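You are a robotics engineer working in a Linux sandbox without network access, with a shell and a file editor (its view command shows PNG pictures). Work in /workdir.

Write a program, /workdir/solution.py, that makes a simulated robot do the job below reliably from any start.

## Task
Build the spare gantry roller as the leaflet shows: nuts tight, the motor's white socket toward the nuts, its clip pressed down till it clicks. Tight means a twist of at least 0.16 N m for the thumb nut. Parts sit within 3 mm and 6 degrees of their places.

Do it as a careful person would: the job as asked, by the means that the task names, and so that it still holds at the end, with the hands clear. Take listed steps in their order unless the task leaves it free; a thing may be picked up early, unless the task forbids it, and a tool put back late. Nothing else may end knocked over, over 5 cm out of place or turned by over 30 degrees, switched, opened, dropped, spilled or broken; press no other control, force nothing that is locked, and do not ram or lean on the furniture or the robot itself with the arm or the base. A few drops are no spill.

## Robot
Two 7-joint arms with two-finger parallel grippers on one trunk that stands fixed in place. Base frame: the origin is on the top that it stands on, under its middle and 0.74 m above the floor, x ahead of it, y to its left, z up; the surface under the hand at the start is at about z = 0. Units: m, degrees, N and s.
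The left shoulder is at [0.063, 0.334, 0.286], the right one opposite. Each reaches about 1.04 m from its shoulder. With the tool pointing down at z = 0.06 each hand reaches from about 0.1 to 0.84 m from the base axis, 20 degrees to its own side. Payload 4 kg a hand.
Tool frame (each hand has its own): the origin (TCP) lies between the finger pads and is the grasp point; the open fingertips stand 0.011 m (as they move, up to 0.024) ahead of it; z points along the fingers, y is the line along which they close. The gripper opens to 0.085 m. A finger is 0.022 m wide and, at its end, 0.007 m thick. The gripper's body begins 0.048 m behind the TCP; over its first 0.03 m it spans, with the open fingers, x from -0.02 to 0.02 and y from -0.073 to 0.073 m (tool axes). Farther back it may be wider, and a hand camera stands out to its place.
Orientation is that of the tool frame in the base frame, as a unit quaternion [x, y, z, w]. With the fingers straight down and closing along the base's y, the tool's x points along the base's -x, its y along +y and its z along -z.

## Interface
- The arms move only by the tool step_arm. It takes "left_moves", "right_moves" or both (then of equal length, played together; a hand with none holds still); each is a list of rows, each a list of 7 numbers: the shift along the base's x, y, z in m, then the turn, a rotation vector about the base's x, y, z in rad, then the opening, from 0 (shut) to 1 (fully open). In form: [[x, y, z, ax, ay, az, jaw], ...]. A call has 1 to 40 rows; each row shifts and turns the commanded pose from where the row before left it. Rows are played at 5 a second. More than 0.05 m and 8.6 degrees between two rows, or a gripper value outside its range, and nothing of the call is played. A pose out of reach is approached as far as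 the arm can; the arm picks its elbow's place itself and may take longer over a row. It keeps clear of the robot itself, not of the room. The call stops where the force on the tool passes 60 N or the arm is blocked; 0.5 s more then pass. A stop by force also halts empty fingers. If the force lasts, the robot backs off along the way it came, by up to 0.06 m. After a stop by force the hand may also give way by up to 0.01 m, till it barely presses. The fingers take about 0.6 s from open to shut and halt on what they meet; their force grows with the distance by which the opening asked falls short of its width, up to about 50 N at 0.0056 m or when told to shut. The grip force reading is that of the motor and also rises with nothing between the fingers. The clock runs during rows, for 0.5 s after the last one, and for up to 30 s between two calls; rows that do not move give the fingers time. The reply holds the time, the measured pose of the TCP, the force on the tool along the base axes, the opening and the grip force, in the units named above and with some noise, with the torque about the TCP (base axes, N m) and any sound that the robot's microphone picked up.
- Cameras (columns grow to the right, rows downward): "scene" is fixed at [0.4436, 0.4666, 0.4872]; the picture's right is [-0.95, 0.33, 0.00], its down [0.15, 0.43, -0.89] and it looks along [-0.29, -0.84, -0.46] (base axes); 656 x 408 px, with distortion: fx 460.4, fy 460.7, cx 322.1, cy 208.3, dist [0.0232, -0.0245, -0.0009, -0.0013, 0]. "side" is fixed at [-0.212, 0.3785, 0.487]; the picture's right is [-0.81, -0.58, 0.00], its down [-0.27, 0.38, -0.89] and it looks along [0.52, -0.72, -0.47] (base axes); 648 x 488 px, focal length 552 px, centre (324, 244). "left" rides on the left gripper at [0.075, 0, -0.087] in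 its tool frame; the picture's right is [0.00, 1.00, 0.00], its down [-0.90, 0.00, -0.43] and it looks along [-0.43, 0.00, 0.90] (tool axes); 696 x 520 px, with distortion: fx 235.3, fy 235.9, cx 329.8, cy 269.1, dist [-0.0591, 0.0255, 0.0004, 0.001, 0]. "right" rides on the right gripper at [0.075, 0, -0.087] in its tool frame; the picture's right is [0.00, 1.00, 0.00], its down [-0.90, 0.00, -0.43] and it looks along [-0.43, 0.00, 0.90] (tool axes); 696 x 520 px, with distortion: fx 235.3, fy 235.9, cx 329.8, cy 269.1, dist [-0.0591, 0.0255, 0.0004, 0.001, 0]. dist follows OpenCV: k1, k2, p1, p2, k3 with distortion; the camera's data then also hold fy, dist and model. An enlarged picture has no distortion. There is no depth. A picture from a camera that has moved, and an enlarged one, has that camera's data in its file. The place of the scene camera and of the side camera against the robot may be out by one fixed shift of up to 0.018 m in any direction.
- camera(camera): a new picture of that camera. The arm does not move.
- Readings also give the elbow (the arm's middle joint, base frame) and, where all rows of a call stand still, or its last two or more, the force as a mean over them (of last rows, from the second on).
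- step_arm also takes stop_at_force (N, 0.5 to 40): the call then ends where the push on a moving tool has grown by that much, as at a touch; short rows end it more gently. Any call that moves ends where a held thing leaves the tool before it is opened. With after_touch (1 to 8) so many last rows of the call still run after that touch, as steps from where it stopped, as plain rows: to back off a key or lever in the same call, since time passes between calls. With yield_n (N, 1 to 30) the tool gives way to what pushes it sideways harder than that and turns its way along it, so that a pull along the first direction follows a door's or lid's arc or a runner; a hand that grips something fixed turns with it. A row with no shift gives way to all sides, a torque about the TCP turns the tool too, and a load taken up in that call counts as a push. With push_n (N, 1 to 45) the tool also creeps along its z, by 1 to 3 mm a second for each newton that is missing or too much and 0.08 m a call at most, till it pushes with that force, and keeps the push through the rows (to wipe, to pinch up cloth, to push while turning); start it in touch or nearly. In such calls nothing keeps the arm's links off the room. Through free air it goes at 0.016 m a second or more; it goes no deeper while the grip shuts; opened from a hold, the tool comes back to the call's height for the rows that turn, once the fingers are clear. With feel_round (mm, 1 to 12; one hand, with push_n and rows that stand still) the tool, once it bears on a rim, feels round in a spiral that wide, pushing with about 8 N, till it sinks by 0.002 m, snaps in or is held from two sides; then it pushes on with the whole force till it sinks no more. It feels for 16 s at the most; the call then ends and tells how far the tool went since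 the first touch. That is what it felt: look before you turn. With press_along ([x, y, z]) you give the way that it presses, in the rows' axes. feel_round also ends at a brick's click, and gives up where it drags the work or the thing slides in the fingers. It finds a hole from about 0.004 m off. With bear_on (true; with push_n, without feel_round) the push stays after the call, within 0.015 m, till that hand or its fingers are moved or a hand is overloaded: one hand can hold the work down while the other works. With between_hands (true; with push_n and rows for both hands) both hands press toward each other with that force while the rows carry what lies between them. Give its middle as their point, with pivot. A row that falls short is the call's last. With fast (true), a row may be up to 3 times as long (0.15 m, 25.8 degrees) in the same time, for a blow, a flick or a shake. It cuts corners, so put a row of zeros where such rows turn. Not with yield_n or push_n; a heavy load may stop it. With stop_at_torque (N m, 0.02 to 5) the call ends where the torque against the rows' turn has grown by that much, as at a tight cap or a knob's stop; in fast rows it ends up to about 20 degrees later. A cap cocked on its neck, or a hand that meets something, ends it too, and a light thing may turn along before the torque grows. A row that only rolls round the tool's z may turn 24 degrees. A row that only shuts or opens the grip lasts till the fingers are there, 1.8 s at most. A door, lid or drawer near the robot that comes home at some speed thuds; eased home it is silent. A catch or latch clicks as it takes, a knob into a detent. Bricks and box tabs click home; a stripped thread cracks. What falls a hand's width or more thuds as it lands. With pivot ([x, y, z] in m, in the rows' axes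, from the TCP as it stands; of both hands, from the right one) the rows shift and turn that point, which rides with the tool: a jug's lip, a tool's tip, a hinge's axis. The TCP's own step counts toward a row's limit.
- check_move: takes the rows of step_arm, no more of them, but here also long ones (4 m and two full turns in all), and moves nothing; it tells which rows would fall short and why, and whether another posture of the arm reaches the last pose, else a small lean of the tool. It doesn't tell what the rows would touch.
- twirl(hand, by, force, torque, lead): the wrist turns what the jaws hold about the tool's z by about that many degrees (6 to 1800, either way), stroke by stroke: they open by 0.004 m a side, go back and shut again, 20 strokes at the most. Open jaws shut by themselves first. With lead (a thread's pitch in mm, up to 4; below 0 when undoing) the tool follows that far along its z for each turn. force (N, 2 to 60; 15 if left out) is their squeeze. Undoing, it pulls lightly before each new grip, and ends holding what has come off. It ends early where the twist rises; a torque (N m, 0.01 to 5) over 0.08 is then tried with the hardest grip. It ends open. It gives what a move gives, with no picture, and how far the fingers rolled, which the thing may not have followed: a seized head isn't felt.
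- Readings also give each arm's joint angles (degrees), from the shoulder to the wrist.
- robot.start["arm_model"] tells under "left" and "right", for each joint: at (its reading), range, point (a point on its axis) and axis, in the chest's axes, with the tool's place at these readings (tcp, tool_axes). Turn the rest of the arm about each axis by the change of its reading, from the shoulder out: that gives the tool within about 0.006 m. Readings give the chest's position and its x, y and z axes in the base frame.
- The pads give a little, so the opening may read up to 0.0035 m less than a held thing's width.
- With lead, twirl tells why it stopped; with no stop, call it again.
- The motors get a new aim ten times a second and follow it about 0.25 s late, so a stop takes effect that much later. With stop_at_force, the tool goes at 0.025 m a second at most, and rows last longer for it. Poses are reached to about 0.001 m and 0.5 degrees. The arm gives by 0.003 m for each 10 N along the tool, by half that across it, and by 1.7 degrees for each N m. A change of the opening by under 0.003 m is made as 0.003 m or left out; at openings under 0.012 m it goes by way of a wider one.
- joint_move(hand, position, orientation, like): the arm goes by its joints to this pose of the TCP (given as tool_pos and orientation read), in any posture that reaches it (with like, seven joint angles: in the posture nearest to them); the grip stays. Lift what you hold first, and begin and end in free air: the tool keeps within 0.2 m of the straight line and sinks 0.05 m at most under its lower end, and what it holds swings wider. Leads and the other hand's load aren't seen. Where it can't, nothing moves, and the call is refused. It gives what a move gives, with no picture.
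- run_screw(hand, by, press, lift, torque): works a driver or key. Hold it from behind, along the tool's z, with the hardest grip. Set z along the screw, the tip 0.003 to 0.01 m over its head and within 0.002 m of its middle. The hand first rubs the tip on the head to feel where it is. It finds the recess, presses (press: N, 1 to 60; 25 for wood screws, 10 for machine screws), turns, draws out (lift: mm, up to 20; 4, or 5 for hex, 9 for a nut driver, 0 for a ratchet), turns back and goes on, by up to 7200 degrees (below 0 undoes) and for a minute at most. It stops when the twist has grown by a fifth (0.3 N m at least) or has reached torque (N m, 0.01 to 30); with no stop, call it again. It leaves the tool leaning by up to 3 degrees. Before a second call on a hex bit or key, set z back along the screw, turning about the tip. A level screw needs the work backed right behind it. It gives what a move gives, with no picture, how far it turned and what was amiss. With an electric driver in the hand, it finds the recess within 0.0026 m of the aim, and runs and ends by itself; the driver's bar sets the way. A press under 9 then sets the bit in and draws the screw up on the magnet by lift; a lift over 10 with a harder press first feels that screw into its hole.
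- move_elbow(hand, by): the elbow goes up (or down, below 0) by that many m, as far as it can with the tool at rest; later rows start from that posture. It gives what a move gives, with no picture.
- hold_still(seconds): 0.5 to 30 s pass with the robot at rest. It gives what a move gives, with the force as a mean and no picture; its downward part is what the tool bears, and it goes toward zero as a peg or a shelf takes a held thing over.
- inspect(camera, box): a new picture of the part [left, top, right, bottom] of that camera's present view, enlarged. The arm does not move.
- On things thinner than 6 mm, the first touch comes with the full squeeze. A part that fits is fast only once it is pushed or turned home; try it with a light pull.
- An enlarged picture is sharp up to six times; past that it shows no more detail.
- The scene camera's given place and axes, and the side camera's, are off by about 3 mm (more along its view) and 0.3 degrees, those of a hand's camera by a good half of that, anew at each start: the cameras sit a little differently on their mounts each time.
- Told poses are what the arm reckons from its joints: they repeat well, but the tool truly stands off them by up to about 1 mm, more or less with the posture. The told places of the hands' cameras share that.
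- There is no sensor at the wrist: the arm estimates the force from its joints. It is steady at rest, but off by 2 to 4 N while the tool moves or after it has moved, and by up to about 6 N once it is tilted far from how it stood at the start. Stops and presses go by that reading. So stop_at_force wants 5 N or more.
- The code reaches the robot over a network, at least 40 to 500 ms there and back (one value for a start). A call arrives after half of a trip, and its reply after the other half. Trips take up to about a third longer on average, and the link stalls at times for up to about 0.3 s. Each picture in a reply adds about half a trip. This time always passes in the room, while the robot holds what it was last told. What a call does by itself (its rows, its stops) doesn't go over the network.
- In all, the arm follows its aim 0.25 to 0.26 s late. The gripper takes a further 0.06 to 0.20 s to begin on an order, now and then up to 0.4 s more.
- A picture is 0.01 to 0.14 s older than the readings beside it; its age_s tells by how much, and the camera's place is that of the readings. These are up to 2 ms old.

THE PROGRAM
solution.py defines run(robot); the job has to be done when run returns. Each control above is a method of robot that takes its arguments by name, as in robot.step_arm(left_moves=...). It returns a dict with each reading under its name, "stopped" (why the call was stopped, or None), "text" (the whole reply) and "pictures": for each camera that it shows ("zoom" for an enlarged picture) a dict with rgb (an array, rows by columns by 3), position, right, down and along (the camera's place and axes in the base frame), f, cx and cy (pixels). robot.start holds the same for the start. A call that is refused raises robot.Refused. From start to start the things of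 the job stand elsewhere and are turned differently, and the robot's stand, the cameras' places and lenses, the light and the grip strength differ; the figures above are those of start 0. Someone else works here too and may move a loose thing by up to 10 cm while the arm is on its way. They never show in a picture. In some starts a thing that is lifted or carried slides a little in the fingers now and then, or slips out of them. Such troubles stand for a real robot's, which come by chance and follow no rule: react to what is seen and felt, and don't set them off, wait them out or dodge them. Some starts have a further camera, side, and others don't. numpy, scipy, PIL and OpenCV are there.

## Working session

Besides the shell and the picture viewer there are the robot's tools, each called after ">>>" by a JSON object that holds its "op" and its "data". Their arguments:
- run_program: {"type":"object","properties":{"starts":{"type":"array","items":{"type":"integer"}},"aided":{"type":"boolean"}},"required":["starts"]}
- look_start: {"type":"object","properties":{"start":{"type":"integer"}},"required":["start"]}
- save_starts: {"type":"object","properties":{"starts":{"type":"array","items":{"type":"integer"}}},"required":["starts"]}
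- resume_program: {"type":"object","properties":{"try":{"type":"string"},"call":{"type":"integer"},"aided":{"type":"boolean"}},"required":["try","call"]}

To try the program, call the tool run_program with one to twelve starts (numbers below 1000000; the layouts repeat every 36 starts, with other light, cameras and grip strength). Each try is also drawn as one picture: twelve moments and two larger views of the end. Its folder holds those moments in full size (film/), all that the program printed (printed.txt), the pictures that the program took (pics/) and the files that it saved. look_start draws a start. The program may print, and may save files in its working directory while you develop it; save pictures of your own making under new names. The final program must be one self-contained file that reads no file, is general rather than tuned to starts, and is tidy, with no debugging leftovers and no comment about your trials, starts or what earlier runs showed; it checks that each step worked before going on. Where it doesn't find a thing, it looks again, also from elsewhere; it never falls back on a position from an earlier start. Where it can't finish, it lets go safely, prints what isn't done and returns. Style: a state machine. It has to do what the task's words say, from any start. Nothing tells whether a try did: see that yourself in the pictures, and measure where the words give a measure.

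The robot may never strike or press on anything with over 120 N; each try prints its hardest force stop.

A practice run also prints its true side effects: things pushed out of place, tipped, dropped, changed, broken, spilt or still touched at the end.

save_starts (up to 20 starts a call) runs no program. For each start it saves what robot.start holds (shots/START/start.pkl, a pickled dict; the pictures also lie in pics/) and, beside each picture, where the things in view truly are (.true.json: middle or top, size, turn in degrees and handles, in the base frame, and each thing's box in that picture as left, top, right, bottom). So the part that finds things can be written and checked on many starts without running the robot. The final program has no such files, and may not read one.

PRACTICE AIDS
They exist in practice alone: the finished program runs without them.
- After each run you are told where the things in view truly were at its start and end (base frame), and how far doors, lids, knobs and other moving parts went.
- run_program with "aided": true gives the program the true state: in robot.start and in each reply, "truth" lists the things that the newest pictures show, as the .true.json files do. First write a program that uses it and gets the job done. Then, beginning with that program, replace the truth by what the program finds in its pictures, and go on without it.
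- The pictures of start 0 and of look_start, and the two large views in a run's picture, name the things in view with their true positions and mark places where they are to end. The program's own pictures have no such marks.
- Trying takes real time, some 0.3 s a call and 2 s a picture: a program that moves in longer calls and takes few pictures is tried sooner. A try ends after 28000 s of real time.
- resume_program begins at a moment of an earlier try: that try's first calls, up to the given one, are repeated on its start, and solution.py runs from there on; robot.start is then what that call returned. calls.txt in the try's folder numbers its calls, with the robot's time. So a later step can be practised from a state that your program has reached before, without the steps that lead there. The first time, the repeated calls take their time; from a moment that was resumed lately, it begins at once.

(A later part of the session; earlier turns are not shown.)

```bash
cd /workdir && cat src/d_arms.py src/e_planning.py
```

```text
# ---------------------------------------------------------------- the robot

class Trouble(Exception):
    """A step did not work out."""


class Refusal(Trouble):
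    """The robot would not make a move."""


FULL_GAP = 0.0853
POINT_DOWN = np.diag([-1.0, 1, -1, 1])
STAR = unit(np.array([way for way in itertools.product((-1.0, 0, 1), repeat=3) if any(way)]))
WRIST_BALLS = np.array(
    [(0, 0, z, 44) for z in (-112, -135, -160, -190, -220, -250, -280)] + [(-41, 0, z, 19) for z in (-86, -101, -116)]
    + [(81, 0, -97, 24), (55, 0, -100, 18)] + [(58, y, z, 27) for y in (-26, 0, 26) for z in (-140, -165)]) * MM


def fingertip(gap):
    """How far the fingertips stand ahead of the TCP."""
    return 0.011 + 0.93 * (np.sqrt(0.057 ** 2 - (gap / 2 - 0.005) ** 2) - 0.0429)


@functools.lru_cache(maxsize=None)
def gripper(gap_mm):
    """The gripper at an opening, in the tool frame: as solids and as balls (x, y, z, radius)."""
    inner, tip, link = gap_mm / 2, fingertip(gap_mm * MM) / MM, 62 + 11 * gap_mm / 85
    sections = np.array([(11, inner, inner + 7, tip), (11, inner, inner + 7, tip - 5),
                         (11, inner, inner + 12, tip - 7), (11, inner, inner + 18, tip - 34),
                         (15, inner + 2, inner + 28, tip - 42), (19, 8, link, -65), (19, 0, link, -90)])
    solids, balls = [box(-20, 20, -40, 40, -92, -48)], [WRIST_BALLS]
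    for side, (lower, upper) in itertools.product((1, -1), zip(sections, sections[1:])):
        ends = [raised(rectangle(-half, half, y0, y1), z) * (1, side, 1) * MM for half, y0, y1, z in (lower, upper)]
        solids.append(Solid(np.vstack(ends)))
        spacing, radius = (6, 0) if upper[3] > tip - 35 else (14, 2 * MM)
        for share in np.arange(0, 1, 1 / np.ceil((lower[3] - upper[3]) / spacing / 1.5)):
            corners = ends[0] + share * (ends[1] - ends[0])
            for a, b in zip(corners, np.roll(corners, 1, 0)):
                points = np.linspace(a, b, int(np.ceil(norm(b - a) / MM / spacing)), endpoint=False)
                balls.append(raised(points, radius))
    return solids, np.vstack(balls)


def rod(start, end, radius):
    return Solid(np.vstack([start + radius * STAR, end + radius * STAR]))


def turns(axis, angles):
    skew = np.cross(np.eye(3), axis)
    angles = np.asarray(angles)[..., None, None]
    return np.eye(3) + np.sin(angles) * skew + (1 - np.cos(angles)) * (skew @ skew)


class Arm:
    """The kinematics of one arm. Joint angles are in degrees, one posture to a row."""

    def __init__(self, model, chest):
        points = np.array([*model["point"], model["tcp"]]) + chest
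        axes, tool = unit(np.array(model["axis"], float)), np.array(model["tool_axes"]).T
        for j, angle in enumerate(model["at"]):
            back = turns(axes[j], -angle * DEG)
            points[j + 1:] = (points[j + 1:] - points[j]) @ back.T + points[j]
            axes[j + 1:] = axes[j + 1:] @ back.T
            tool = back @ tool
        self.points, self.axes, self.tool = points, axes.round(), tool.round()
        self.limits = np.array(model["range"])
        self.shoulder = np.array([*points[0, :2], points[1, 2]])
        self.upper, self.fore, self.wrist = np.diff(points[1::2, 2])

    def chain(self, joints):
        """The joints' places with the TCP last, the joints' axes, and the tool's axes."""
        joints = np.atleast_2d(joints) * DEG
        spin, places, axes = np.eye(3), [np.tile(self.points[0], (len(joints), 1))], []
        for j in range(7):
            spin = spin @ turns(self.axes[j], joints[:, j])
            axes.append(spin @ self.axes[j])
            places.append(places[-1] + spin @ (self.points[j + 1] - self.points[j]))
        return np.stack(places, 1), np.stack(axes, 1), spin @ self.tool

    def tool_pose(self, joints):
        places, _, tools = self.chain(joints)
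        return frame(tools[0], places[0, 7])

    def solve(self, joints, pose):
        """The postures nearest to the given ones that reach the pose, and whether they do."""
        for _ in range(5):
            places, axes, tools = self.chain(joints)
            spin = Rotation.from_matrix(pose[:3, :3] @ tools.transpose(0, 2, 1)).as_rotvec()
            error = np.c_[pose[:3, 3] - places[:, 7], spin]
            rates = np.concatenate([np.cross(axes, places[:, 7:] - places[:, :7]), axes], 2)
            normal = rates.transpose(0, 2, 1) @ rates + 1e-5 * np.eye(6)
            joints = joints + (rates @ np.linalg.solve(normal, error[..., None]))[..., 0] / DEG
        return joints, norm(error) < 2e-3

    def postures(self, pose, swivels=np.arange(-60, 61, 12.0)):
        """Elbow-up postures for the pose, and how far each swings the elbow aside."""
        span = pose[:3, 3] - pose[:3, 2] * self.wrist - self.shoulder
        length, along = norm(span), unit(span)
        if not self.upper - self.fore + 0.01 < length < self.upper + self.fore - 0.012:
            return np.zeros((0, 7)), np.zeros(0)
        ahead = (self.upper ** 2 - self.fore ** 2 + length ** 2) / (2 * length)
        side = unit(np.cross((0, 0, 1), along))
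        aside = np.outer(np.cos(swivels * DEG), np.cross(along, side)) + np.outer(np.sin(swivels * DEG), side)
        elbows = np.tile(ahead * along + np.sqrt(self.upper ** 2 - ahead ** 2) * aside, (2, 1))
        lean = np.repeat((1, -1), len(swivels))
        y_axis, z_axis = np.eye(3)[1:]
        first = np.arctan2(lean * elbows[:, 1], lean * elbows[:, 0])
        second = lean * np.arccos(np.clip(elbows[:, 2] / self.upper, -1, 1))
        spin = turns(z_axis, first) @ turns(y_axis, second)
        fore = np.einsum("nji,nj->ni", spin, span - elbows)
        third, fourth = np.arctan2(fore[:, 1], fore[:, 0]), np.arccos(np.clip(fore[:, 2] / self.fore, -1, 1))
        rest = (spin @ turns(z_axis, third) @ turns(y_axis, fourth)).transpose(0, 2, 1) @ pose[:3, :3] @ self.tool.T
        joints = np.c_[first, second, third, fourth, np.arctan2(rest[:, 1, 2], rest[:, 0, 2]),
                       np.arccos(np.clip(rest[:, 2, 2], -1, 1)), np.arctan2(rest[:, 2, 1], -rest[:, 2, 0])]
        joints, reached = self.solve(joints / DEG * self.axes.sum(1), pose)
        keep = reached & (self.slack(joints) > 1.5) & (abs(joints[:, 2]) < 120)
        return joints[keep], abs(np.tile(swivels, 2))[keep]

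    def slack(self, joints):
        return np.minimum(joints - self.limits[:, 0], self.limits[:, 1] - joints).min(-1)

    def balls(self, joints, tool_balls):
        """Centres and radii of balls that cover the links and the given balls of the tool."""
        places, _, tools = self.chain(joints)
        links = [places[:, a] + share * (places[:, b] - places[:, a])
                 for a, b, shares in ((1, 3, (0.45, 0.6, 0.75, 0.88, 1)), (3, 5, (0.17, 0.34, 0.5, 0.67, 0.84, 1)))
                 for share in shares]
        held = tool_balls[:, :3] @ tools.transpose(0, 2, 1) + places[:, 7:]
        radii = np.r_[0.06, 0.06, 0.064, 0.07, 0.075, 0.07, 0.06, 0.055, 0.055, 0.06, 0.062, tool_balls[:, 3]]
        return np.concatenate([np.stack(links, 1), held], 1), radii

    def solids(self, joints):
        places, _, tools = self.chain(joints)
        shoulder, elbow, wrist, tcp = places[0, 1::2]
        ahead, camera = tools[0, :, 2], tools[0, :, 0]
        return [rod(shoulder, elbow, 0.066), rod(elbow, wrist, 0.06), rod(wrist, tcp - 0.1 * ahead, 0.05),
                rod(tcp - 0.15 * ahead + 0.03 * camera, tcp - 0.04 * ahead, 0.075)]


class Link:
    """The line to the robot, with its latest readings."""

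    def __init__(self, robot):
        self.robot, self.readings = robot, dict(robot.start)

    def call(self, control, **arguments):
        try:
            reply = getattr(self.robot, control)(**arguments)
        except self.robot.Refused as refusal:
            raise Refusal(f"{control} was refused: {refusal}") from refusal
        self.readings.update(reply)
        return reply


class Hand:
    """One arm with its gripper and its camera."""

    def __init__(self, name, link):
        self.name, self.link = name, link
        start = link.robot.start
        self.arm = Arm(start["arm_model"][name], np.array(start["chest position"]))
        self.jaw = min(1.0, self.gap / FULL_GAP)
        self.first_view = View(start["pictures"][name], blockers=self.solids())
        self.camera = inverse(self.pose) @ self.first_view.told
        self.mount, self.calibrated = np.eye(4), False
        self.order = self.pose    # the pose last commanded, from which further rows count

    def reading(self, name):
        return np.array(self.link.readings[f"{self.name}_{name}"], float)

    @property
    def pose(self):
        return frame(Rotation.from_quat(self.reading("orientation")).as_matrix(), self.reading("tool_pos"))

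    @property
    def joints(self):
        return self.reading("joint angles")

    @property
    def gap(self):
        return float(self.reading("finger_gap"))

    def solids(self, pose=None, gap=None):
        parts = gripper(round((self.gap if gap is None else gap) / MM))[0]
        return [solid.moved(self.pose if pose is None else pose) for solid in parts]

    def rows(self, start, goal, pace):
        step = step_between(start, goal)
        count = int(np.ceil(max(norm(step[:3]) / pace, norm(step[3:]) / (5 * DEG), 1)))
        return [[*map(float, step / count), self.jaw]] * count

    def play(self, rows, **options):
        """Plays rows; returns the first reply that tells of a stop, or else the last."""
        for first in range(0, len(rows), 40):
            batch = rows[first:first + 40]
            reply = self.link.call("step_arm", **{self.name + "_moves": batch}, **options)
            path = list(itertools.accumulate(np.repeat(np.array(batch)[:, :6] / 10, 10, 0), nudged, initial=self.order))
            if reply["stopped"]:
                nearest = min(path, key=lambda pose: norm(step_between(pose, self.pose) * (1, 1, 1, 0.1, 0.1, 0.1)))
                self.order = nearest if "row's line" in reply["stopped"] else self.pose
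                break
            self.order = self.pose if "push_n" in options else path[-1]
        return reply

    def still(self, count):
        return [[0.0] * 6 + [self.jaw]] * count

    def through(self, legs):
        poses = [self.order] + [pose for pose, _ in legs]
        return [row for start, (goal, pace) in zip(poses, legs) for row in self.rows(start, goal, pace)]

    def check(self, reply):
        if reply["stopped"]:
            raise Trouble(f"the {self.name} arm was stopped: {reply['stopped']}")

    def move(self, *legs):
        """Moves straight through (pose, metres per row) legs."""
        self.check(self.play(self.through(legs)))

    def feel(self, *legs, force=6):
        """Moves likewise, but slowly and only up to a touch; tells whether there was one."""
        reply = self.play(self.through(legs) + self.still(1), stop_at_force=force)
        if "as much as was asked" in (reply["stopped"] or ""):
            return True
        self.check(reply)
        if norm(step_between(self.order, self.pose)[:3]) > 3 * MM:
            raise Trouble(f"the {self.name} arm fell short")
        return False

    def set_gap(self, gap):
        self.jaw = float(np.clip(gap / FULL_GAP, 0, 1))
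        self.play(self.still(2))

    def swing(self, pose, joints):
        reply = self.link.call("joint_move", hand=self.name, position=pose[:3, 3].tolist(), like=joints.tolist(),
                               orientation=Rotation.from_matrix(pose[:3, :3]).as_quat().tolist())
        self.order = self.pose if reply["stopped"] else pose
        self.check(reply)

    def settle(self):
        self.link.call("hold_still", seconds=0.5)

    def viewpoint(self, pose):
        """The camera as it would stand at a pose of the tool, for planning a picture."""
        view = copy.copy(self.first_view)
        view.told = pose @ self.camera
        view.remount(self.mount)
        return view

    def window(self, points):
        """The box, shaped like the picture and at least a sixth of it, that holds the points."""
        view = self.viewpoint(self.pose)
        pixels = view.project(points)
        half = view.size * np.clip((np.ptp(pixels, axis=0) / view.size).max(), 1 / 6, 1) / 2
        middle = np.clip((pixels.min(0) + pixels.max(0)) / 2, half, view.size - half)
        return np.r_[middle - half, middle + half]

    def picture(self, window=None, blockers=()):
        if window is None:
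            picture = self.link.call("camera", camera=self.name)["pictures"][self.name]
        else:
            corners = [int(round(value)) for value in window]
            picture = self.link.call("inspect", camera=self.name, box=corners)["pictures"]["zoom"]
        return View(picture, self.mount, self.first_view.bench, [*self.solids(), *blockers])


# ---------------------------------------------------------------- the room and the ways through it

MAST = [prism(circle(53, count=12), 0, 42), prism(circle(47, count=12), 42, 88), box(-112, 73, -28, 28, 85, 115),
        Solid(np.vstack([raised(rectangle(-10, 28, -16, 16), 110), raised(rectangle(-230, -180, -16, 16), 900)]) * MM)]
ARM_BASES = [solid for y in (330, -330) for solid in (
    prism(circle(47, 60, y, 12), 0, 235), prism(circle(64, 60, y, 12), 235, 338), box(2, 30, y - 25, y + 25, 0, 100))]
NEXT_WORKPLACE = box(170, 600, 560, 1300, 0, 300)
STEEPEST = 52    # degrees that the tool may lean from upright


@dataclass(eq=False)
class Part:
    shape: Shape
    pose: np.ndarray
    score: float = 1.0
    seated: bool = False
    tried: list = field(default_factory=list)    # poses of the tool that have failed with it

    def solids(self):
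        return self.shape.placed(self.pose)


class Room:
    """What the arms must keep clear of."""

    def __init__(self):
        self.jig = None
        self.furniture, self.walls, self.parts = [], [], []
        self.clutter = None

    def tall_things(self):
        return MAST + ARM_BASES + self.furniture

    def seated_things(self):
        return [solid for part in self.parts if part.seated for solid in part.solids()]

    def small_things(self, without=None):
        solids = [] if self.jig is None else JIG.placed(self.jig)
        return solids + [solid for part in self.parts if part is not without for solid in part.solids()]

    def gauge(self, without=None, extra=(), cap=0.04):
        """A function that gives the least clearance in each row of a set of balls."""
        tall, small = self.tall_things() + self.walls + list(extra), self.small_things(without)

        def clearance(centres, radii):
            points, sizes = centres.reshape(-1, 3), np.broadcast_to(radii, centres.shape[:-1]).ravel()
            free = distance_to(tall, points, cap + radii.max()) - sizes - 0.003
            low = np.flatnonzero(points[:, 2] - sizes < 0.125 + cap)
            if len(low):
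                reach = cap + sizes[low].max()
                near = distance_to(small, points[low], reach)
                if self.clutter is not None:
                    near = np.minimum(near, self.clutter.query(points[low], distance_upper_bound=reach)[0] - 0.002)
                free[low] = np.minimum(free[low], near - sizes[low])
            return np.minimum(free, cap).reshape(centres.shape[:-1]).min(-1)

        return clearance


@dataclass
class Reach:
    """A way to bring the tool to a pose: by the joints to the hover, then straight on."""
    tool: np.ndarray
    hover: np.ndarray
    joints: np.ndarray
    cost: float


def travel_time(start, end):
    return abs(np.asarray(end) - start).max(-1) / 20 + abs(np.asarray(end) - start).sum(-1) / 200


def outline_balls(shape, pose):
    points = np.vstack([shape.rims[::3, :3], *(solid.corners[::2] for solid in shape.solids)])
    return raised(carry(pose, points), 0)


class Planner:
    """Chooses postures and routes, and keeps the idle arm out of the way. Costs are in seconds."""

    def __init__(self, room, hands):
        self.room, self.hands = room, hands
        self.dice = np.random.default_rng(0)
        self.working = hands[1]

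    def other(self, hand):
        return next(other for other in self.hands if other is not hand)

    def change_cost(self, hand):
        return 6 * (hand is not self.working) + 10 * (not hand.calibrated)

    def hand_cost(self, clearance, tool, hover, balls):
        """The cost of the tool's straight way from the hover; infinite where it would touch."""
        way = hover[:3, 3] - tool[:3, 3]
        centres = carry(tool, balls[:, :3])
        if (centres[:, 2] - balls[:, 3] * 1.1).min() < 0.5 * MM:
            return np.inf
        free = clearance(centres + np.array([0, 0.15, 0.35, 0.65, 1])[:, None, None] * way, balls[:, 3]).min()
        return np.inf if free < 0.7 * MM else 6 * max(0.0, 1 - free / 0.012) + 25 * max(0.0, 1 - free / 0.004) ** 2

    def reach(self, hand, clearance, tool, hover, cost=0.0):
        """The arm's best posture for a straight way between hover and tool, or None."""
        arm = hand.arm
        low, swivel = arm.postures(tool)
        if not len(low):
            return None
        high, reached = arm.solve(low, hover)
        slack = np.minimum(arm.slack(low), arm.slack(high))
        free = clearance(*arm.balls(np.vstack([low, high]), WRIST_BALLS[3:7])).reshape(2, -1).min(0)
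        costs = swivel / 25 + np.maximum(0, 14 - slack) ** 2 / 12 + 12 * (1 - free / 0.04) ** 2
        costs[~reached | (slack < 1.5) | (free < 0.002)] = np.inf
        best = (costs + 0.3 * travel_time(hand.joints, high)).argmin()
        return Reach(tool, hover, high[best], cost + costs[best]) if np.isfinite(costs[best]) else None

    def passable(self, hand, clearance, balls, start, end):
        """Whether the joints' straight way is one the robot takes, and clear of everything."""
        places = hand.arm.chain(np.linspace(start, end, 12))[0][:, 7]
        line = unit(places[-1] - places[0])
        along = np.clip((places - places[0]) @ line, 0, norm(places[-1] - places[0]))
        if norm(places - places[0] - np.outer(along, line)).max() > 0.18:
            return False
        if places[:, 2].min() < places[[0, -1], 2].min() - 0.04:
            return False
        count = int(max(norm(np.diff(places, axis=0)).sum() / 0.012, abs(end - start).max() / 6)) + 3
        centres, radii = hand.arm.balls(np.linspace(start, end, count), balls)
        free = np.minimum(clearance(centres, radii), (centres[..., 2] - radii).min(1))
        steps = np.arange(count)
        wanted = np.minimum(free[0] + 0.002 * steps, free[-1] + 0.002 * steps[::-1]) - 0.002
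        return bool((free >= np.minimum(wanted, 0.012)).all())

    def route(self, hand, goal, clearance, balls, roundabout=False):
        """Postures that lead from the present one to the goal, or None."""
        arm, start = hand.arm, hand.joints

        def passable(a, b):
            return self.passable(hand, clearance, balls, a, b)

        def lifted(joints, rise):
            above, reached = arm.solve(joints[None], shift(z=rise) @ arm.tool_pose(joints))
            return [above[0]] if reached[0] and arm.slack(above[0]) > 2 else []

        if not roundabout and passable(start, goal):
            return [goal]
        outward, inward = [[start]], [[goal]]
        for rise in (0.04, 0.1, 0.18):
            outward += [[start, via] for via in lifted(start, rise) if passable(start, via)]
            inward += [[via, goal] for via in lifted(goal, rise) if passable(via, goal)]
            for out, back in sorted(itertools.product(outward, inward), key=lambda pair: len(pair[0] + pair[1])):
                if not roundabout and len(out + back) > 2 and passable(out[-1], back[0]):
                    return out[1:] + back
        vias = (start + goal) / 2 + self.dice.normal(size=(600, 7)) * self.dice.uniform(5, 35, (600, 1))
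        vias = vias[arm.slack(vias) > 4]
        vias = vias[(arm.chain(vias)[0][:, 7, 2] > 0.15) & (clearance(*arm.balls(vias, balls[::4])) > 0.025)]
        for via in vias[np.argsort(travel_time(start, vias) + travel_time(goal, vias))][:60]:
            out = next((out for out in outward if passable(out[-1], via)), None)
            back = out and next((back for back in inward if passable(via, back[0])), None)
            if back:
                return out[1:] + [via] + back
        return None

    def follow(self, hand, route, last_pose=None):
        for joints in route[:-1]:
            hand.swing(hand.arm.tool_pose(joints), joints)
        hand.swing(hand.arm.tool_pose(route[-1]) if last_pose is None else last_pose, route[-1])

    def make_way(self, idle, busy, postures, margin):
        """Parks the idle arm where the busy one, in all those postures, stays a margin off."""
        centres, radii = busy.arm.balls(postures, gripper(85)[1][::12])
        swept = cKDTree(centres.reshape(-1, 3))
        balls = gripper(85)[1]

        def room_left(joints):
            own, sizes = idle.arm.balls(joints, balls[::12])
            return (swept.query(own[:, 1:])[0] - sizes[1:]).min(1) - radii.max()

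        if room_left(idle.joints)[0] > margin:
            return
        spread = self.dice.uniform(0.3, 1.3, (1500, 1)) * (45, 35, 20, 30, 15, 20, 0)
        spots = idle.joints + self.dice.normal(size=(1500, 7)) * spread
        places = idle.arm.chain(spots)[0]
        spots = spots[(idle.arm.slack(spots) > 12) & (places[:, 3:, 2].min(1) > 0.3) & (places[:, 3:, 0].min(1) > -0.1)]
        spots = spots[self.room.gauge(cap=0.06)(*idle.arm.balls(spots, balls[::12])) > 0.04]
        costs = travel_time(idle.joints, spots) - 60 * np.minimum(room_left(spots), margin + 0.12)
        clearance = self.room.gauge(extra=busy.arm.solids(busy.joints))
        for spot in spots[np.argsort(costs)][:8]:
            route = self.route(idle, spot, clearance, balls)
            if route:
                self.follow(idle, route)
                return

    def back_away(self, hand, clearance, balls):
        """A short straight move into the freest space above the hand."""
        ways = 0.07 * STAR[STAR[:, 2] > 0.1]
        centres = carry(hand.order, balls[:, :3])
        free = np.array([clearance(centres + share * ways[:, None], balls[:, 3]) for share in (0.15, 0.4, 0.7, 1)])
        merit = np.where(free.min(0) > 0, free.sum(0) + 0.1 * ways[:, 2], -1)
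        if merit.max() > 0:
            hand.move((shift(*ways[merit.argmax()]) @ hand.order, 0.02))

    def travel(self, hand, reach, load=None, in_hand=None, later=()):
        """Brings the hand to the reach's hover; load is the part that it holds, at in_hand."""
        balls = gripper(round(hand.gap / MM))[1]
        if load is not None:
            balls = np.vstack([balls, outline_balls(load.shape, in_hand)])
        idle = self.other(hand)
        low = hand.arm.solve(reach.joints[None], reach.tool)[0]
        stops = [hand.joints, reach.joints, low[0], *later]
        postures = np.vstack([np.linspace(a, b, 8) for a, b in zip(stops, stops[1:])])
        for attempt in range(3):
            with contextlib.suppress(Refusal):
                self.make_way(idle, hand, postures, (0.02, 0.07, 0.12)[attempt])
            clearance = self.room.gauge(load, idle.arm.solids(idle.joints))
            route = self.route(hand, reach.joints, clearance, balls, roundabout=attempt == 2)
            with contextlib.suppress(Refusal):
                if route:
                    return self.follow(hand, route, reach.hover)
            if hand.pose[2, 3] < 0.25:
                self.back_away(hand, clearance, balls)
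        raise Trouble(f"no clear route for the {hand.name} arm")
```

```bash
cd /workdir && cat src/g_grips.py src/h_lookout.py dev/hooks.py
```

```text
# ---------------------------------------------------------------- grips and the leaflet's steps

@dataclass(eq=False)
class Grip:
    pose: np.ndarray    # the tool in the part's frame
    width: float
    opening: float      # the gap on the way in and out
    pitch: float
    cost: float
    drop: float         # how far over its seat a ring is let go, where the fingers reach below it


def grip(width, tips, yaw=0, pitch=0, cost=0.0, spare=12, drop=0):
    """The fingertips' middle is at tips (mm); the tool leans by pitch about the closing line."""
    pose = turn("z", yaw) @ shift(*np.array(tips) * MM) @ turn("y", pitch) @ POINT_DOWN @ shift(z=-fingertip(width * MM))
    return Grip(pose, width * MM, (width + spare) * MM, pitch, cost, drop * MM)


def leaning_grips(width, lowest, yaws=(0,), pitches=(0, 15, 30, 45), spare=12):
    """Grips that bring the fingers' lowest corner down to one height, close to the part's axis."""
    grips = []
    for yaw, pitch in itertools.product(yaws, sorted({*pitches, *(-pitch for pitch in pitches)})):
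        sine, cosine = np.sin(pitch * DEG), np.cos(pitch * DEG)
        x = np.sign(pitch) * (np.interp(abs(pitch), (15, 45), (5, 1.5)) - 11 * abs(cosine))
        grips.append(grip(width, (x, 0, lowest + np.sign(cosine) * 11 * abs(sine)), yaw, pitch, spare=spare))
    return grips


def rolled_ring_grips(radius, half_height):
    """Grips at 45 degrees for a ring that lies on its side."""
    x = min(radius - 9.3, 4)
    z = x - half_height + 0.5
    return [grip(2 * radius, (-side * x, 0, z), 0, side * 45, 10, drop=max(9.5 - half_height - z, 0)) for side in (1, -1)]


GRIPS = {
    SPACER: leaning_grips(16, -3.3) + rolled_ring_grips(8, 3.5),
    IDLER: leaning_grips(18, -4.5) + rolled_ring_grips(9, 6),
    WHEEL: leaning_grips(33.8, -5.5) + rolled_ring_grips(16.9, 7),
    NUT: [grip(28, (0, 0, 4))] + leaning_grips(28, -5, pitches=(15, 30, 45)) + leaning_grips(28, 7, pitches=(135,)),
    PLATE: leaning_grips(8, 2, (0, 180), spare=16),
    MOTOR: [grip(41.8, (0, 0, 21 if abs(pitch) < 90 else 27), yaw, pitch, spare=20)
            for yaw in (0, 180) for pitch in (0, 15, -15, 30, -30, 45, -45, 90, -90, 135, -135)]
    + [grip(41.8, (np.sign(pitch) * 10, 0, 20), yaw, pitch, 5, 24) for yaw in (90, 270) for pitch in (45, -45)],
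    CLIP: [grip(49.3, (0, 0, 38), 0, pitch, spare=14) for pitch in (0, 45, -45)]
    + [grip(49.3, (-np.sign(pitch) * depth, 0, 36), 0, pitch, spare=14) for pitch, depth in ((90, 6), (-90, 6), (65, 3), (-65, 3))],
}


def seats(places, height):
    return [shift(x * MM, y * MM, height * MM) for x, y in places]


STEPS = [
    (IDLER, seats(PINS, 37)),
    (SPACER, seats(BOLTS, 21)),
    (WHEEL, seats(BOLTS, 33)),
    (SPACER, seats(BOLTS, 45)),
    (PLATE, seats([(0, 0)], PLATE_TOP)),
    (NUT, seats(BOLTS, PLATE_TOP + 9)),
    (MOTOR, seats([(SEAT_X, 0)], PLATE_TOP)),
    (CLIP, seats([(SEAT_X, 0)], PLATE_TOP)),
]


def twins(shape, pose):
    """The poses in which the part looks and works just the same."""
    if shape in ROUND and is_upright(pose):
        return [pose @ turn("z", yaw) for yaw in range(0, 360, 15)]
    turned = [pose, pose @ turn("z", 180)] if shape in (*ROUND, CLIP) else [pose]
    return turned + [twin @ ON_HEAD for twin in turned if shape in (WHEEL, IDLER, SPACER)]


def lowest_point(shape, pose):
    return min(solid.corners[:, 2].min() for solid in shape.placed(pose))


def lean_of(tool):
    return np.arccos(np.clip(-tool[2, 2], -1, 1)) / DEG


@dataclass
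class Plan:
    part: Part
    hand: Hand
    grip: Grip
    pick: Reach
    place: Reach
    cost: float
    to_seat: bool


class Tactics:
    """Works out which hand takes a part in which grip, so that it can also be set down.

    One of these serves for one decision, since it remembers what it has worked out.
    """

    def __init__(self, planner, hand_costs):
        self.room, self.planner, self.hand_costs = planner.room, planner, hand_costs
        self.known_tools, self.known_reaches = {}, {}

    def tools(self, part, pose, hold, rise, slanting):
        """(cost, tool, hover) for each way that the fingers can get at the part in this pose."""
        clearance = self.room.gauge(part)
        balls = np.vstack([gripper(round(gap / MM))[1][::2] for gap in (hold.opening, hold.width)] + [WRIST_BALLS])
        found = []
        for tool in (twin @ hold.pose for twin in twins(part.shape, pose)):
            if lean_of(tool) < STEEPEST:
                hovers = [(0, shift(z=rise) @ tool)] + [(2, tool @ shift(z=-rise))] * bool(slanting and lean_of(tool) > 8)
                cost, hover = min(((extra + self.planner.hand_cost(clearance, tool, hover, balls), hover)
                                   for extra, hover in hovers), key=lambda option: option[0])
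                cost += sum(15 for failed in part.tried if (abs(step_between(failed, tool)) < leeway(15, 15, 12, 25)).all())
                found.append((cost, tool, hover))
        return [option for option in found if np.isfinite(option[0])]

    def reaches(self, hand, part, pose, hold, picking):
        """The ways in which a hand can take the part from a pose, or bring it there."""
        on_jig = norm((pose - self.room.jig)[:2, 3]) < 0.09
        key = (part, pose.tobytes(), hold, picking)
        if key not in self.known_tools:
            top = max([BOLT_TIP * MM] + [solid.corners[:, 2].max() for solid in self.room.seated_things()])
            if on_jig and not picking:
                pose = shift(z=hold.drop) @ pose
            rise = top + 0.02 - lowest_point(part.shape, pose) if on_jig else 0.075
            self.known_tools[key] = self.tools(part, pose, hold, rise, not on_jig)
        if (hand, key) not in self.known_reaches:
            found = [self.planner.reach(hand, self.room.gauge(part), tool, hover, cost) for cost, tool, hover in self.known_tools[key]]
            self.known_reaches[hand, key] = [reach for reach in found if reach]
        return self.known_reaches[hand, key]

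    def transfer(self, part, start, goal, grips, to_seat):
        """The cheapest plan that takes the part from start (None: it is in the hand) to goal, or None."""
        ranked = []
        for hold in grips:
            leans = [min(lean_of(twin @ hold.pose) for twin in twins(part.shape, pose)) for pose in (start, goal) if pose is not None]
            if max(leans) < STEEPEST:
                ranked += [(hold.cost + 0.15 * sum(leans) + cost, hand, hold) for hand, cost in self.hand_costs.items()]
        best, bound = None, np.inf
        for base, hand, hold in sorted(ranked, key=lambda option: option[0]):
            if base > bound:
                break
            picks = [Reach(hand.pose, hand.pose, hand.joints, 0)] if start is None else self.reaches(hand, part, start, hold, True)
            for pick, place in itertools.product(picks, self.reaches(hand, part, goal, hold, False) if picks else ()):
                moving = 0.6 * travel_time(hand.joints, pick.joints) + 0.6 * travel_time(pick.joints, place.joints)
                cost = base + pick.cost + place.cost + moving
                if best is None or cost < best.cost:
                    best, bound = Plan(part, hand, hold, pick, place, cost, to_seat), cost - min(place.cost, 10) - 3
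        return best

    def direct(self, part, start, seat):
        """A nut goes to its bolt only in the upright grip, in which it can be turned."""
        return self.transfer(part, start, seat, GRIPS[part.shape][:1 if part.shape is NUT else None], True)

    def free_spots(self, part):
        """A few bare places on the bench, near the jig and near the part."""
        cells = carry(self.room.jig, grid((-0.12, -0.36), (0.16, 0.3), 0.02)).reshape(-1, 3)
        free = self.room.gauge(part, cap=0.09)(cells[:, None] + (0, 0, 0.008), np.zeros(1))
        costs = norm(cells - part.pose[:3, 3]) + norm(cells - self.room.jig[:3, 3]) - 12 * free
        costs[free < norm(part.shape.rims[:, :2]).max() + 0.015] = np.inf
        spots = []
        while len(spots) < 3 and np.isfinite(costs.min()):
            spots.append(cells[costs.argmin()])
            costs[norm(cells - spots[-1]) < 0.12] = np.inf
        return spots

    def detour(self, part, start, seat, grips):
        """A plan that puts the part down where it is easier to take to its seat, or None."""
        shape, stations = part.shape, []
        rests = RESTS[shape] + [rest for rest in FALLEN[shape] if part.pose[2, 2] < -0.5 < rest[2, 2]]
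        for spot, rest in itertools.product(self.free_spots(part), rests):
            for yaw in headings(shape, rest, 45):
                pose = shift(*spot) @ turn("z", yaw) @ rest
                onward = self.direct(part, pose, seat)
                if onward or rest[2, 2] > part.pose[2, 2] + 0.5:
                    stations.append((onward.cost if onward else 80, pose))
        plans = []
        for cost, pose in sorted(stations, key=lambda station: station[0]):
            plan = self.transfer(part, start, pose, grips, False)
            if plan:
                plan.cost += cost + 15
                plans.append(plan)
            if len(plans) == 4:
                break
        return min(plans, key=lambda plan: plan.cost, default=None)

    def choose(self, parts, seat):
        """The plan for the first of the parts that is easy to take, else the best there is, or None."""
        plans = []
        for part in parts:
            plans += filter(None, [self.direct(part, part.pose, seat)])
            if plans and plans[-1].cost - plans[-1].place.cost < 12:
                break
        if min((plan.cost for plan in plans), default=np.inf) > 55:
            plans += filter(None, (self.detour(part, part.pose, seat, GRIPS[part.shape]) for part in parts[:3]))
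        return min(plans, key=lambda plan: plan.cost, default=None)


# ---------------------------------------------------------------- looking with the hands' cameras

class Lookout:
    """Takes the cameras to where they are needed, and keeps the room's list of parts up to date."""

    def __init__(self, planner):
        self.room, self.planner, self.hands = planner.room, planner, planner.hands
        self.overviews = []

    def picture(self, hand, points=None, window=None):
        idle = self.planner.other(hand)
        window = window if points is None else hand.window(points)
        return hand.picture(window, self.room.tall_things() + idle.arm.solids(idle.joints))

    def close_look(self, hand, shape, pose, margin):
        corners = np.vstack([solid.corners for solid in shape.placed(pose)])
        return self.picture(hand, (corners[:, None] + margin * STAR).reshape(-1, 3))

    def cheapest(self, options, tries=12):
        """Of (cost, hand, pose) options for a look, the best that an arm can take up."""
        clearance, balls, found = self.room.gauge(), gripper(85)[1], []
        for cost, hand, pose in sorted(options, key=lambda option: option[0]):
            if clearance(carry(pose, balls[None, :, :3]), balls[:, 3])[0] > 0.02:
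                reach = self.planner.reach(hand, clearance, pose, pose, cost + self.planner.dice.uniform(0, 1))
                if reach:
                    found.append((reach.cost + travel_time(hand.joints, reach.joints), hand, reach))
            if len(found) == tries:
                break
        if not found:
            raise Trouble("no place to look from")
        return min(found, key=lambda option: option[0])[1:]

    def take_up(self, hand, gap=FULL_GAP):
        """Makes the hand the working one."""
        self.planner.working = hand
        if not hand.calibrated:
            self.calibrate(hand)
        if abs(hand.gap - gap) > 0.003:
            hand.set_gap(gap)

    def calibrate(self, hand):
        """Finds how the hand's camera really sits, from looks at the jig with the wrist turned."""
        corners = carry(self.room.jig, raised(rectangle(-0.092, 0.096, -0.095, 0.095), 0.012))
        seated = self.room.seated_things()
        sightings, used = [], []
        for height in (0.2, 0.17, 0.2, 0.24, 0.17):
            poses = [self.room.jig @ shift(z=height) @ turn("z", yaw) @ POINT_DOWN for yaw in range(0, 360, 20)]
            fresh = [pose for pose in poses if all(pose[:3, 0] @ before < 0.55 for before in used)]
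            reach = self.cheapest([(0 if any(pose is each for each in fresh) else 30, hand, pose) for pose in poses], 18)[1]
            self.planner.travel(hand, reach)
            used.append(reach.tool[:3, 0])
            hand.settle()
            view = self.picture(hand, corners)
            guess = search([view], JIG, [self.room.jig], 0.025, 1.5 * MM, seated)[0][1]
            found = fit([view], JIG, guess, leeway(5, 5, 0.5, 2), (4, 2.5, 1.5, 1, 0.6), seated)
            if found.score > 0.4:
                sightings.append((view.told, inverse(view.pose) @ found.pose))
            if len(sightings) == 3:
                break
        else:
            raise Trouble(f"the {hand.name} camera does not make out the jig")

        def unpack(values):
            return nudged(np.eye(4), values[:6]), shift(*values[6:8]) @ self.room.jig @ turn("z", values[8] / DEG)

        def misfit(values):
            mount, jig = unpack(values)
            errors = [step_between(jig, told @ mount @ seen) / leeway(0.3, 0.3, 0.1, 0.1) for told, seen in sightings]
            return np.concatenate([*errors, values[:6] / leeway(3, 3, 0.25, 0.25)])

        hand.mount, self.room.jig = unpack(least_squares(misfit, np.zeros(9), x_scale=MM).x)
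        hand.calibrated = True

    def bench_cells(self, spacing):
        cells = carry(self.room.jig, grid(*WORK_AREA, spacing)).reshape(-1, 3)
        return cells[distance_to(self.room.tall_things() + self.room.walls, cells + (0, 0, 0.005), 0.02) > 0.005]

    def station(self, cells, weights, height):
        """The hand and the reach from which the camera shows most of the weighted cells."""
        options, tall = [], self.room.tall_things()
        for place in carry(self.room.jig, grid((-0.2, -0.42), (0.21, 0.43), 0.1)).reshape(-1, 3):
            for yaw in range(0, 360, 45):
                pose = shift(*place[:2], height) @ turn("z", yaw) @ POINT_DOWN
                view = self.hands[0].viewpoint(pose)
                view.blockers = [solid.moved(pose) for solid in gripper(85)[0][4:7] + gripper(85)[0][-4:]]
                options.append((weights[overlooks(view, cells, tall)].sum(), pose))
        most = max(gain for gain, _ in options)
        return self.cheapest([(40 * (1 - gain / most) + self.planner.change_cost(hand), hand, pose)
                              for gain, pose in options for hand in self.hands], 30)

    def look_around(self, cells, weights, shapes, height=0.35, fallen=False):
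        """Looks for parts from one more place, and lowers the weights of the cells that it has seen."""
        hand, reach = self.station(cells, weights, height)
        self.take_up(hand)
        self.planner.travel(hand, reach)
        whole = self.picture(hand)
        learn_bench(whole, self.room.jig)
        hand.first_view.bench = whole.bench
        self.overviews.append(whole)
        half = whole.size / 6
        middles = np.stack(np.meshgrid(*np.linspace(half, whole.size - half, 13).T), -1).reshape(-1, 2)
        covers = (abs(whole.project(cells) - middles[:, None]) < 0.85 * half).all(2) & overlooks(whole, cells)
        least_gain = 0.3 * (covers @ weights).max()
        plate_on = any(part.seated and part.shape is PLATE for part in self.room.parts)
        for _ in range(4):
            best = (covers @ weights).argmax()
            if covers[best] @ weights <= least_gain:
                break
            view = self.picture(hand, window=np.r_[middles[best] - half, middles[best] + half])
            self.overviews.append(view)
            for level in [0, 0.014, PLATE_TOP * MM][:1 + fallen * (1 + plate_on)]:
                for part in recognise(view, shapes, self.room, fallen, level):
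                    self.room.parts = merged(self.room.parts, part)
            weights[covers[best]] *= 0.1

    def locate(self, hand, part):
        """A loose part's fit from close by; it may lie higher than was thought, or lean."""
        view = self.close_look(hand, part.shape, part.pose, 0.012)
        blockers = self.room.small_things(part)
        found = pin_down(view, part.shape, part.pose, 0.008, blockers)
        if found.support < 0.65 or lowest_point(part.shape, part.pose) > 0.004:
            other = loose_fit(view, part.shape, found.pose, blockers, (-5, 0, 5, 12), np.vstack([(0, 0), circle(18, count=5)]))
            if other.score > found.score + 0.05 and lowest_point(part.shape, other.pose) > -2 * MM:
                found = other
        if part.shape in ROUND:
            found.pose = despun(found.pose, part.pose)
        return found

    def in_fingers(self, hand, shape, in_hand):
        """The held part's fit in the tool's frame; it may have slid or turned between the pads."""
        view = self.close_look(hand, shape, hand.pose @ in_hand, 0.008)
        tool = view.told @ inverse(hand.camera)
        spins = [turn("z", yaw) for yaw in (headings(NUT, np.eye(4), 9) if shape is NUT else [0])]
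        found = best_of(fit([view], shape, tool @ in_hand @ spin, leeway(1, 0.5, 0.8, 6 if shape is NUT else 1.5),
                            (1.5, 1, 0.6, 0.4)) for spin in spins)
        slides = [shift(x * MM, 0, z * MM) @ shift(z=0.015) @ turn("y", lean) @ shift(z=-0.015)
                  for x, z, lean in itertools.product((-4, 0, 4), (-2, 2, 6), (-8, 0, 8))]
        settled = inverse(tool) @ found.pose
        other = best_of(fit([view], shape, tool @ slide @ settled, leeway(4, 4, 6, 8), (3, 2, 1.2)) for slide in slides)
        other = fit([view], shape, other.pose, leeway(3, 3, 4, 4), (1.2, 0.8, 0.6, 0.4))
        if other.support > found.support + 0.06:
            found = other
        found.pose = inverse(tool) @ found.pose
        if shape in ROUND:
            found.pose = despun(found.pose, in_hand)
        return found

    def seat_from(self, hand, shape, seat, held):
        """The seat's pose as the hand's camera has it, over the part that it holds."""
        view = self.picture(hand, carry(self.room.jig, raised(rectangle(-0.08, 0.08, -0.08, 0.08), 0.03)))
        jig = fit([view], JIG, self.room.jig, leeway(1.5, 0.4, 0.1, 0.3), (2.5, 1.5, 1, 0.6), self.room.seated_things() + held)
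        return (jig.pose if jig.support > 0.4 else self.room.jig) @ seat

    def on_seat(self, hand, part, seat):
        """Whether a picture shows the part sitting on the seat."""
        view = self.close_look(hand, part.shape, seat, 0.01)
        blockers = self.room.small_things(part)
        found = best_of(fit([view], part.shape, seat @ turn("z", yaw), leeway(1, 2, 1, 6 if part.shape is NUT else 1),
                            (2, 1, 0.6, 0.4), blockers) for yaw in (headings(NUT, seat, 9) if part.shape is NUT else [0]))
        return found.support > 0.4 and (abs(step_between(seat, found.pose)) < leeway(2.5, 2.5, 5, 360)).all()


# DEV HOOKS
import pickle as _pk, time as _tm, traceback as _tb
np.set_printoptions(precision=4, suppress=True, linewidth=200)
_LOG = []
def say(*a):
    if not _LOG: _LOG.append(open('log.txt', 'w'))
    print(*a, file=_LOG[0], flush=True)
def xyy(T): return (T[:3,3]*1000).round(1).tolist()+[round(float(np.degrees(np.arctan2(T[1,0],T[0,0]))),1),round(float(np.degrees(np.arccos(np.clip(T[2,2],-1,1)))),1)]
_N = [0, None]
_call = Link.call
def call(self, control, **k):
    cpu = _tm.process_time() - (_N[1] or _tm.process_time())
    try: r = _call(self, control, **k)
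    except Trouble as e:
        say('REFUSED', e, k.get('position'), np.round(k.get('like', 0))); _N[1] = _tm.process_time(); raise
    _N[0] += 1; R = self.readings
    h = k.get('hand') or k.get('camera') or ('left' if 'left_moves' in k else 'right' if 'right_moves' in k else None)
    line = '#%d t%.1f cpu%.1f %s %s' % (_N[0], R['time_s'], cpu, control, h or '')
    if control not in ('camera', 'inspect', 'hold_still'):
        rows = k.get(h + '_moves')
        line += ' ' + str({a: b for a, b in k.items() if a not in ('hand', 'position', 'orientation', 'like', h + '_moves')} or '')
        if rows: line += ' %drows d%s jaw%.1f' % (len(rows), (np.array(rows)[:, :3].sum(0) * 1000).round(1), rows[-1][6] * 85.3)
        line += ' -> %s F%s gap%.1f gf%.0f q%s' % ((np.array(R[h + '_tool_pos']) * 1000).round(1), R[h + '_force'], R[h + '_finger_gap'] * 1000, R[h + '_grasp_force'], np.round(R[h + '_joint angles']).astype(int))
        if 'like' in k: line += ' off%.0f' % abs(np.array(k['like']) - R[h + '_joint angles']).max()
    extra = [l for l in r['text'].split('\n') if l.strip() and not l.startswith(('time_s', 'left_', 'right_', 'chest', 'stopped')) and (control == 'twirl' or 'joints allow' not in l)]
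    if control not in ('camera', 'inspect'): line += ' | ' + ' / '.join(extra) if extra else ''
    if r.get('stopped'): line += ' STOP:' + (str(r['stopped'])[:19] + ' touch' if 'as much as was asked' in r['stopped'] and control == 'step_arm' else str(r['stopped']))
    say(line); _N[1] = _tm.process_time()
    return r
Link.call = call
_V = {}
_pic = Hand.picture
def picture(self, window=None, blockers=()):
    v = _pic(self, window, blockers); v.number = _N[0]
    _V[v.number] = dict(hand=self.name, mount=self.mount, bench=v.bench, tool=self.pose, gap=self.gap, blockers=[b.corners for b in blockers],
                        joints=self.joints, zoom=window is not None, parts=[(p.shape.name, p.pose, p.seated) for p in _JOB[0].room.parts], jig=_JOB[0].room.jig)
    return v
Hand.picture = picture
_FITS = []
_fit = fit
def fit(views, shape, guess, slack, reaches, blockers=()):
    f = _fit(views, shape, guess, slack, reaches, blockers)
    _FITS.append(([getattr(v, 'number', 0) for v in views], shape.name, guess, f.pose, f.support, f.colour, f.seen))
    return f
_JOB = []
_init = Job.__init__
def init(self, robot):
    _JOB.append(self); _init(self, robot)
Job.__init__ = init
_CHECKPOINTS = ('choose', 'aim', 'tighten', 'press', 'seek', 'relocate')
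def _named():
    d = {('shape', x.name): x for x in (JIG, LEAFLET, *STOCK)}
    d.update({('grip', sh.name, i): g for sh in GRIPS for i, g in enumerate(GRIPS[sh])})
    d.update({('class', k): v for k, v in globals().items() if isinstance(v, type) and v.__module__ == Job.__module__})
    return d
def _save(job, state):
    import io, zlib
    ids = {id(v): k for k, v in _named().items()}; ids[id(job.link.robot)] = ('robot',)
    ids.update({id(v): ('none',) for v in job.lookout.overviews})
    ids.update({id(h.first_view.rgb): ('none',) for h in job.hands}); ids.update({id(h.first_view._tones): ('dict',) for h in job.hands})
    if 'pictures' in job.link.readings: ids[id(job.link.readings['pictures'])] = ('dict',)
    class P(_pk.Pickler):
        def persistent_id(self, o): return ids.get(id(o))
        def reducer_override(self, o):
            if type(o).__name__ == 'method': return (str, (o.__name__,))
            return NotImplemented
    b = io.BytesIO()
    try: P(b).dump((job, state, _N[0]))
    except Exception as e: say('no checkpoint', e); return
    open('cp_%d_%s.z' % (_N[0], state), 'wb').write(zlib.compress(b.getvalue()))
def _load(blob, robot):
    import io, zlib
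    named = _named()
    class U(_pk.Unpickler):
        def persistent_load(self, k): return {'robot': robot, 'none': None, 'dict': {}}[k[0]] if len(k) == 1 else named[k]
    job, state, n = U(io.BytesIO(zlib.decompress(blob))).load()
    job.lookout.overviews = []; _JOB.append(job); _N[0] = n
    job.link.readings.update(robot.start)
    return job, state
_U = [1e3, 1e3, 1e3, 57.3, 57.3, 57.3]
def _d(a, b): return (step_between(a, b) * _U).round(1)
def _f(f): return 'sup%.2f col%.2f seen%.2f' % (f.support, f.colour, f.seen)
def _wrap(cls, name):
    f = getattr(cls, name)
    def g(self, *a, **k):
        if cls is Job:
            say('==', name)
            if name in _CHECKPOINTS: _save(self, name)
        before = a[1].pose if name == 'locate' else None
        try: r = f(self, *a, **k)
        except Trouble as e:
            if cls is Job: say('TROUBLE in', name, ':', e)
            raise
        if name == 'calibrate': say('mount', _d(np.eye(4), a[0].mount), 'jig', xyy(self.room.jig))
        if name in ('choose', 'recover') and self.plan and r in (self.approach, self.bring):
            p = self.plan; say('plan', p.part.shape.name, xyy(p.part.pose), p.hand.name, 'pitch', p.grip.pitch, 'cost %.1f pick %.1f place %.1f' % (p.cost, p.pick.cost, p.place.cost), p.pick.joints.round(), p.place.joints.round(), '' if p.to_seat else 'ASIDE %s' % xyy(p.place.tool @ inverse(p.grip.pose)))
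        if name == 'locate': say('locate', a[1].shape.name, xyy(r.pose), _d(before, r.pose), _f(r))
        if name == 'in_fingers': say('held', a[1].name, _d(a[2], r.pose), _f(r), 'loose sup%.2f' % _FITS[-1][4])
        if name == 'seat_from': say('seat', _d(self.room.jig @ a[2], r), 'sup%.2f seen%.2f' % (_FITS[-1][4], _FITS[-1][6]))
        if name == 'on_seat':
            b = max([x for x in _FITS[-4:] if x[0] == _FITS[-1][0]], key=lambda x: x[4]); say('on_seat', a[1].shape.name, r, _d(a[2], b[3]), np.round(b[4:], 2))
        if name == 'insert': say('inserted', _d(self.goal @ inverse(self.in_hand), self.hand.pose), 'entry %.1f' % (self.entry() * 1e3))
        if name in ('survey', 'seek'):
            say('parts', '; '.join('%s %d,%d,%d/%d %.2f' % (p.shape.name, *xyy(p.pose)[:3], xyy(p.pose)[4], p.score) for p in self.room.parts if not p.seated))
        return r
    g.__name__ = name
    setattr(cls, name, g)
for _n in 'orient survey seek choose approach pick bring aim insert tighten release press verify recover finish give_up'.split():
    if hasattr(Job, _n): _wrap(Job, _n)
for _n in 'calibrate locate in_fingers seat_from on_seat'.split(): _wrap(Lookout, _n)
_run = run
def run(robot):
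    try: _run(robot)
    except Exception:
        say(_tb.format_exc()); print('CRASH', _tb.format_exc()[-150:])
    finally:
        j = _JOB[0]
        _pk.dump(dict(views=_V, fits=_FITS, jig=j.room.jig, furniture=[s.corners for s in j.room.furniture], walls=[s.corners for s in j.room.walls],
                      clutter=None if j.room.clutter is None else j.room.clutter.data, parts=[(p.shape.name, p.pose, p.score, p.seated) for p in j.room.parts]), open('dump.pkl', 'wb'))
```

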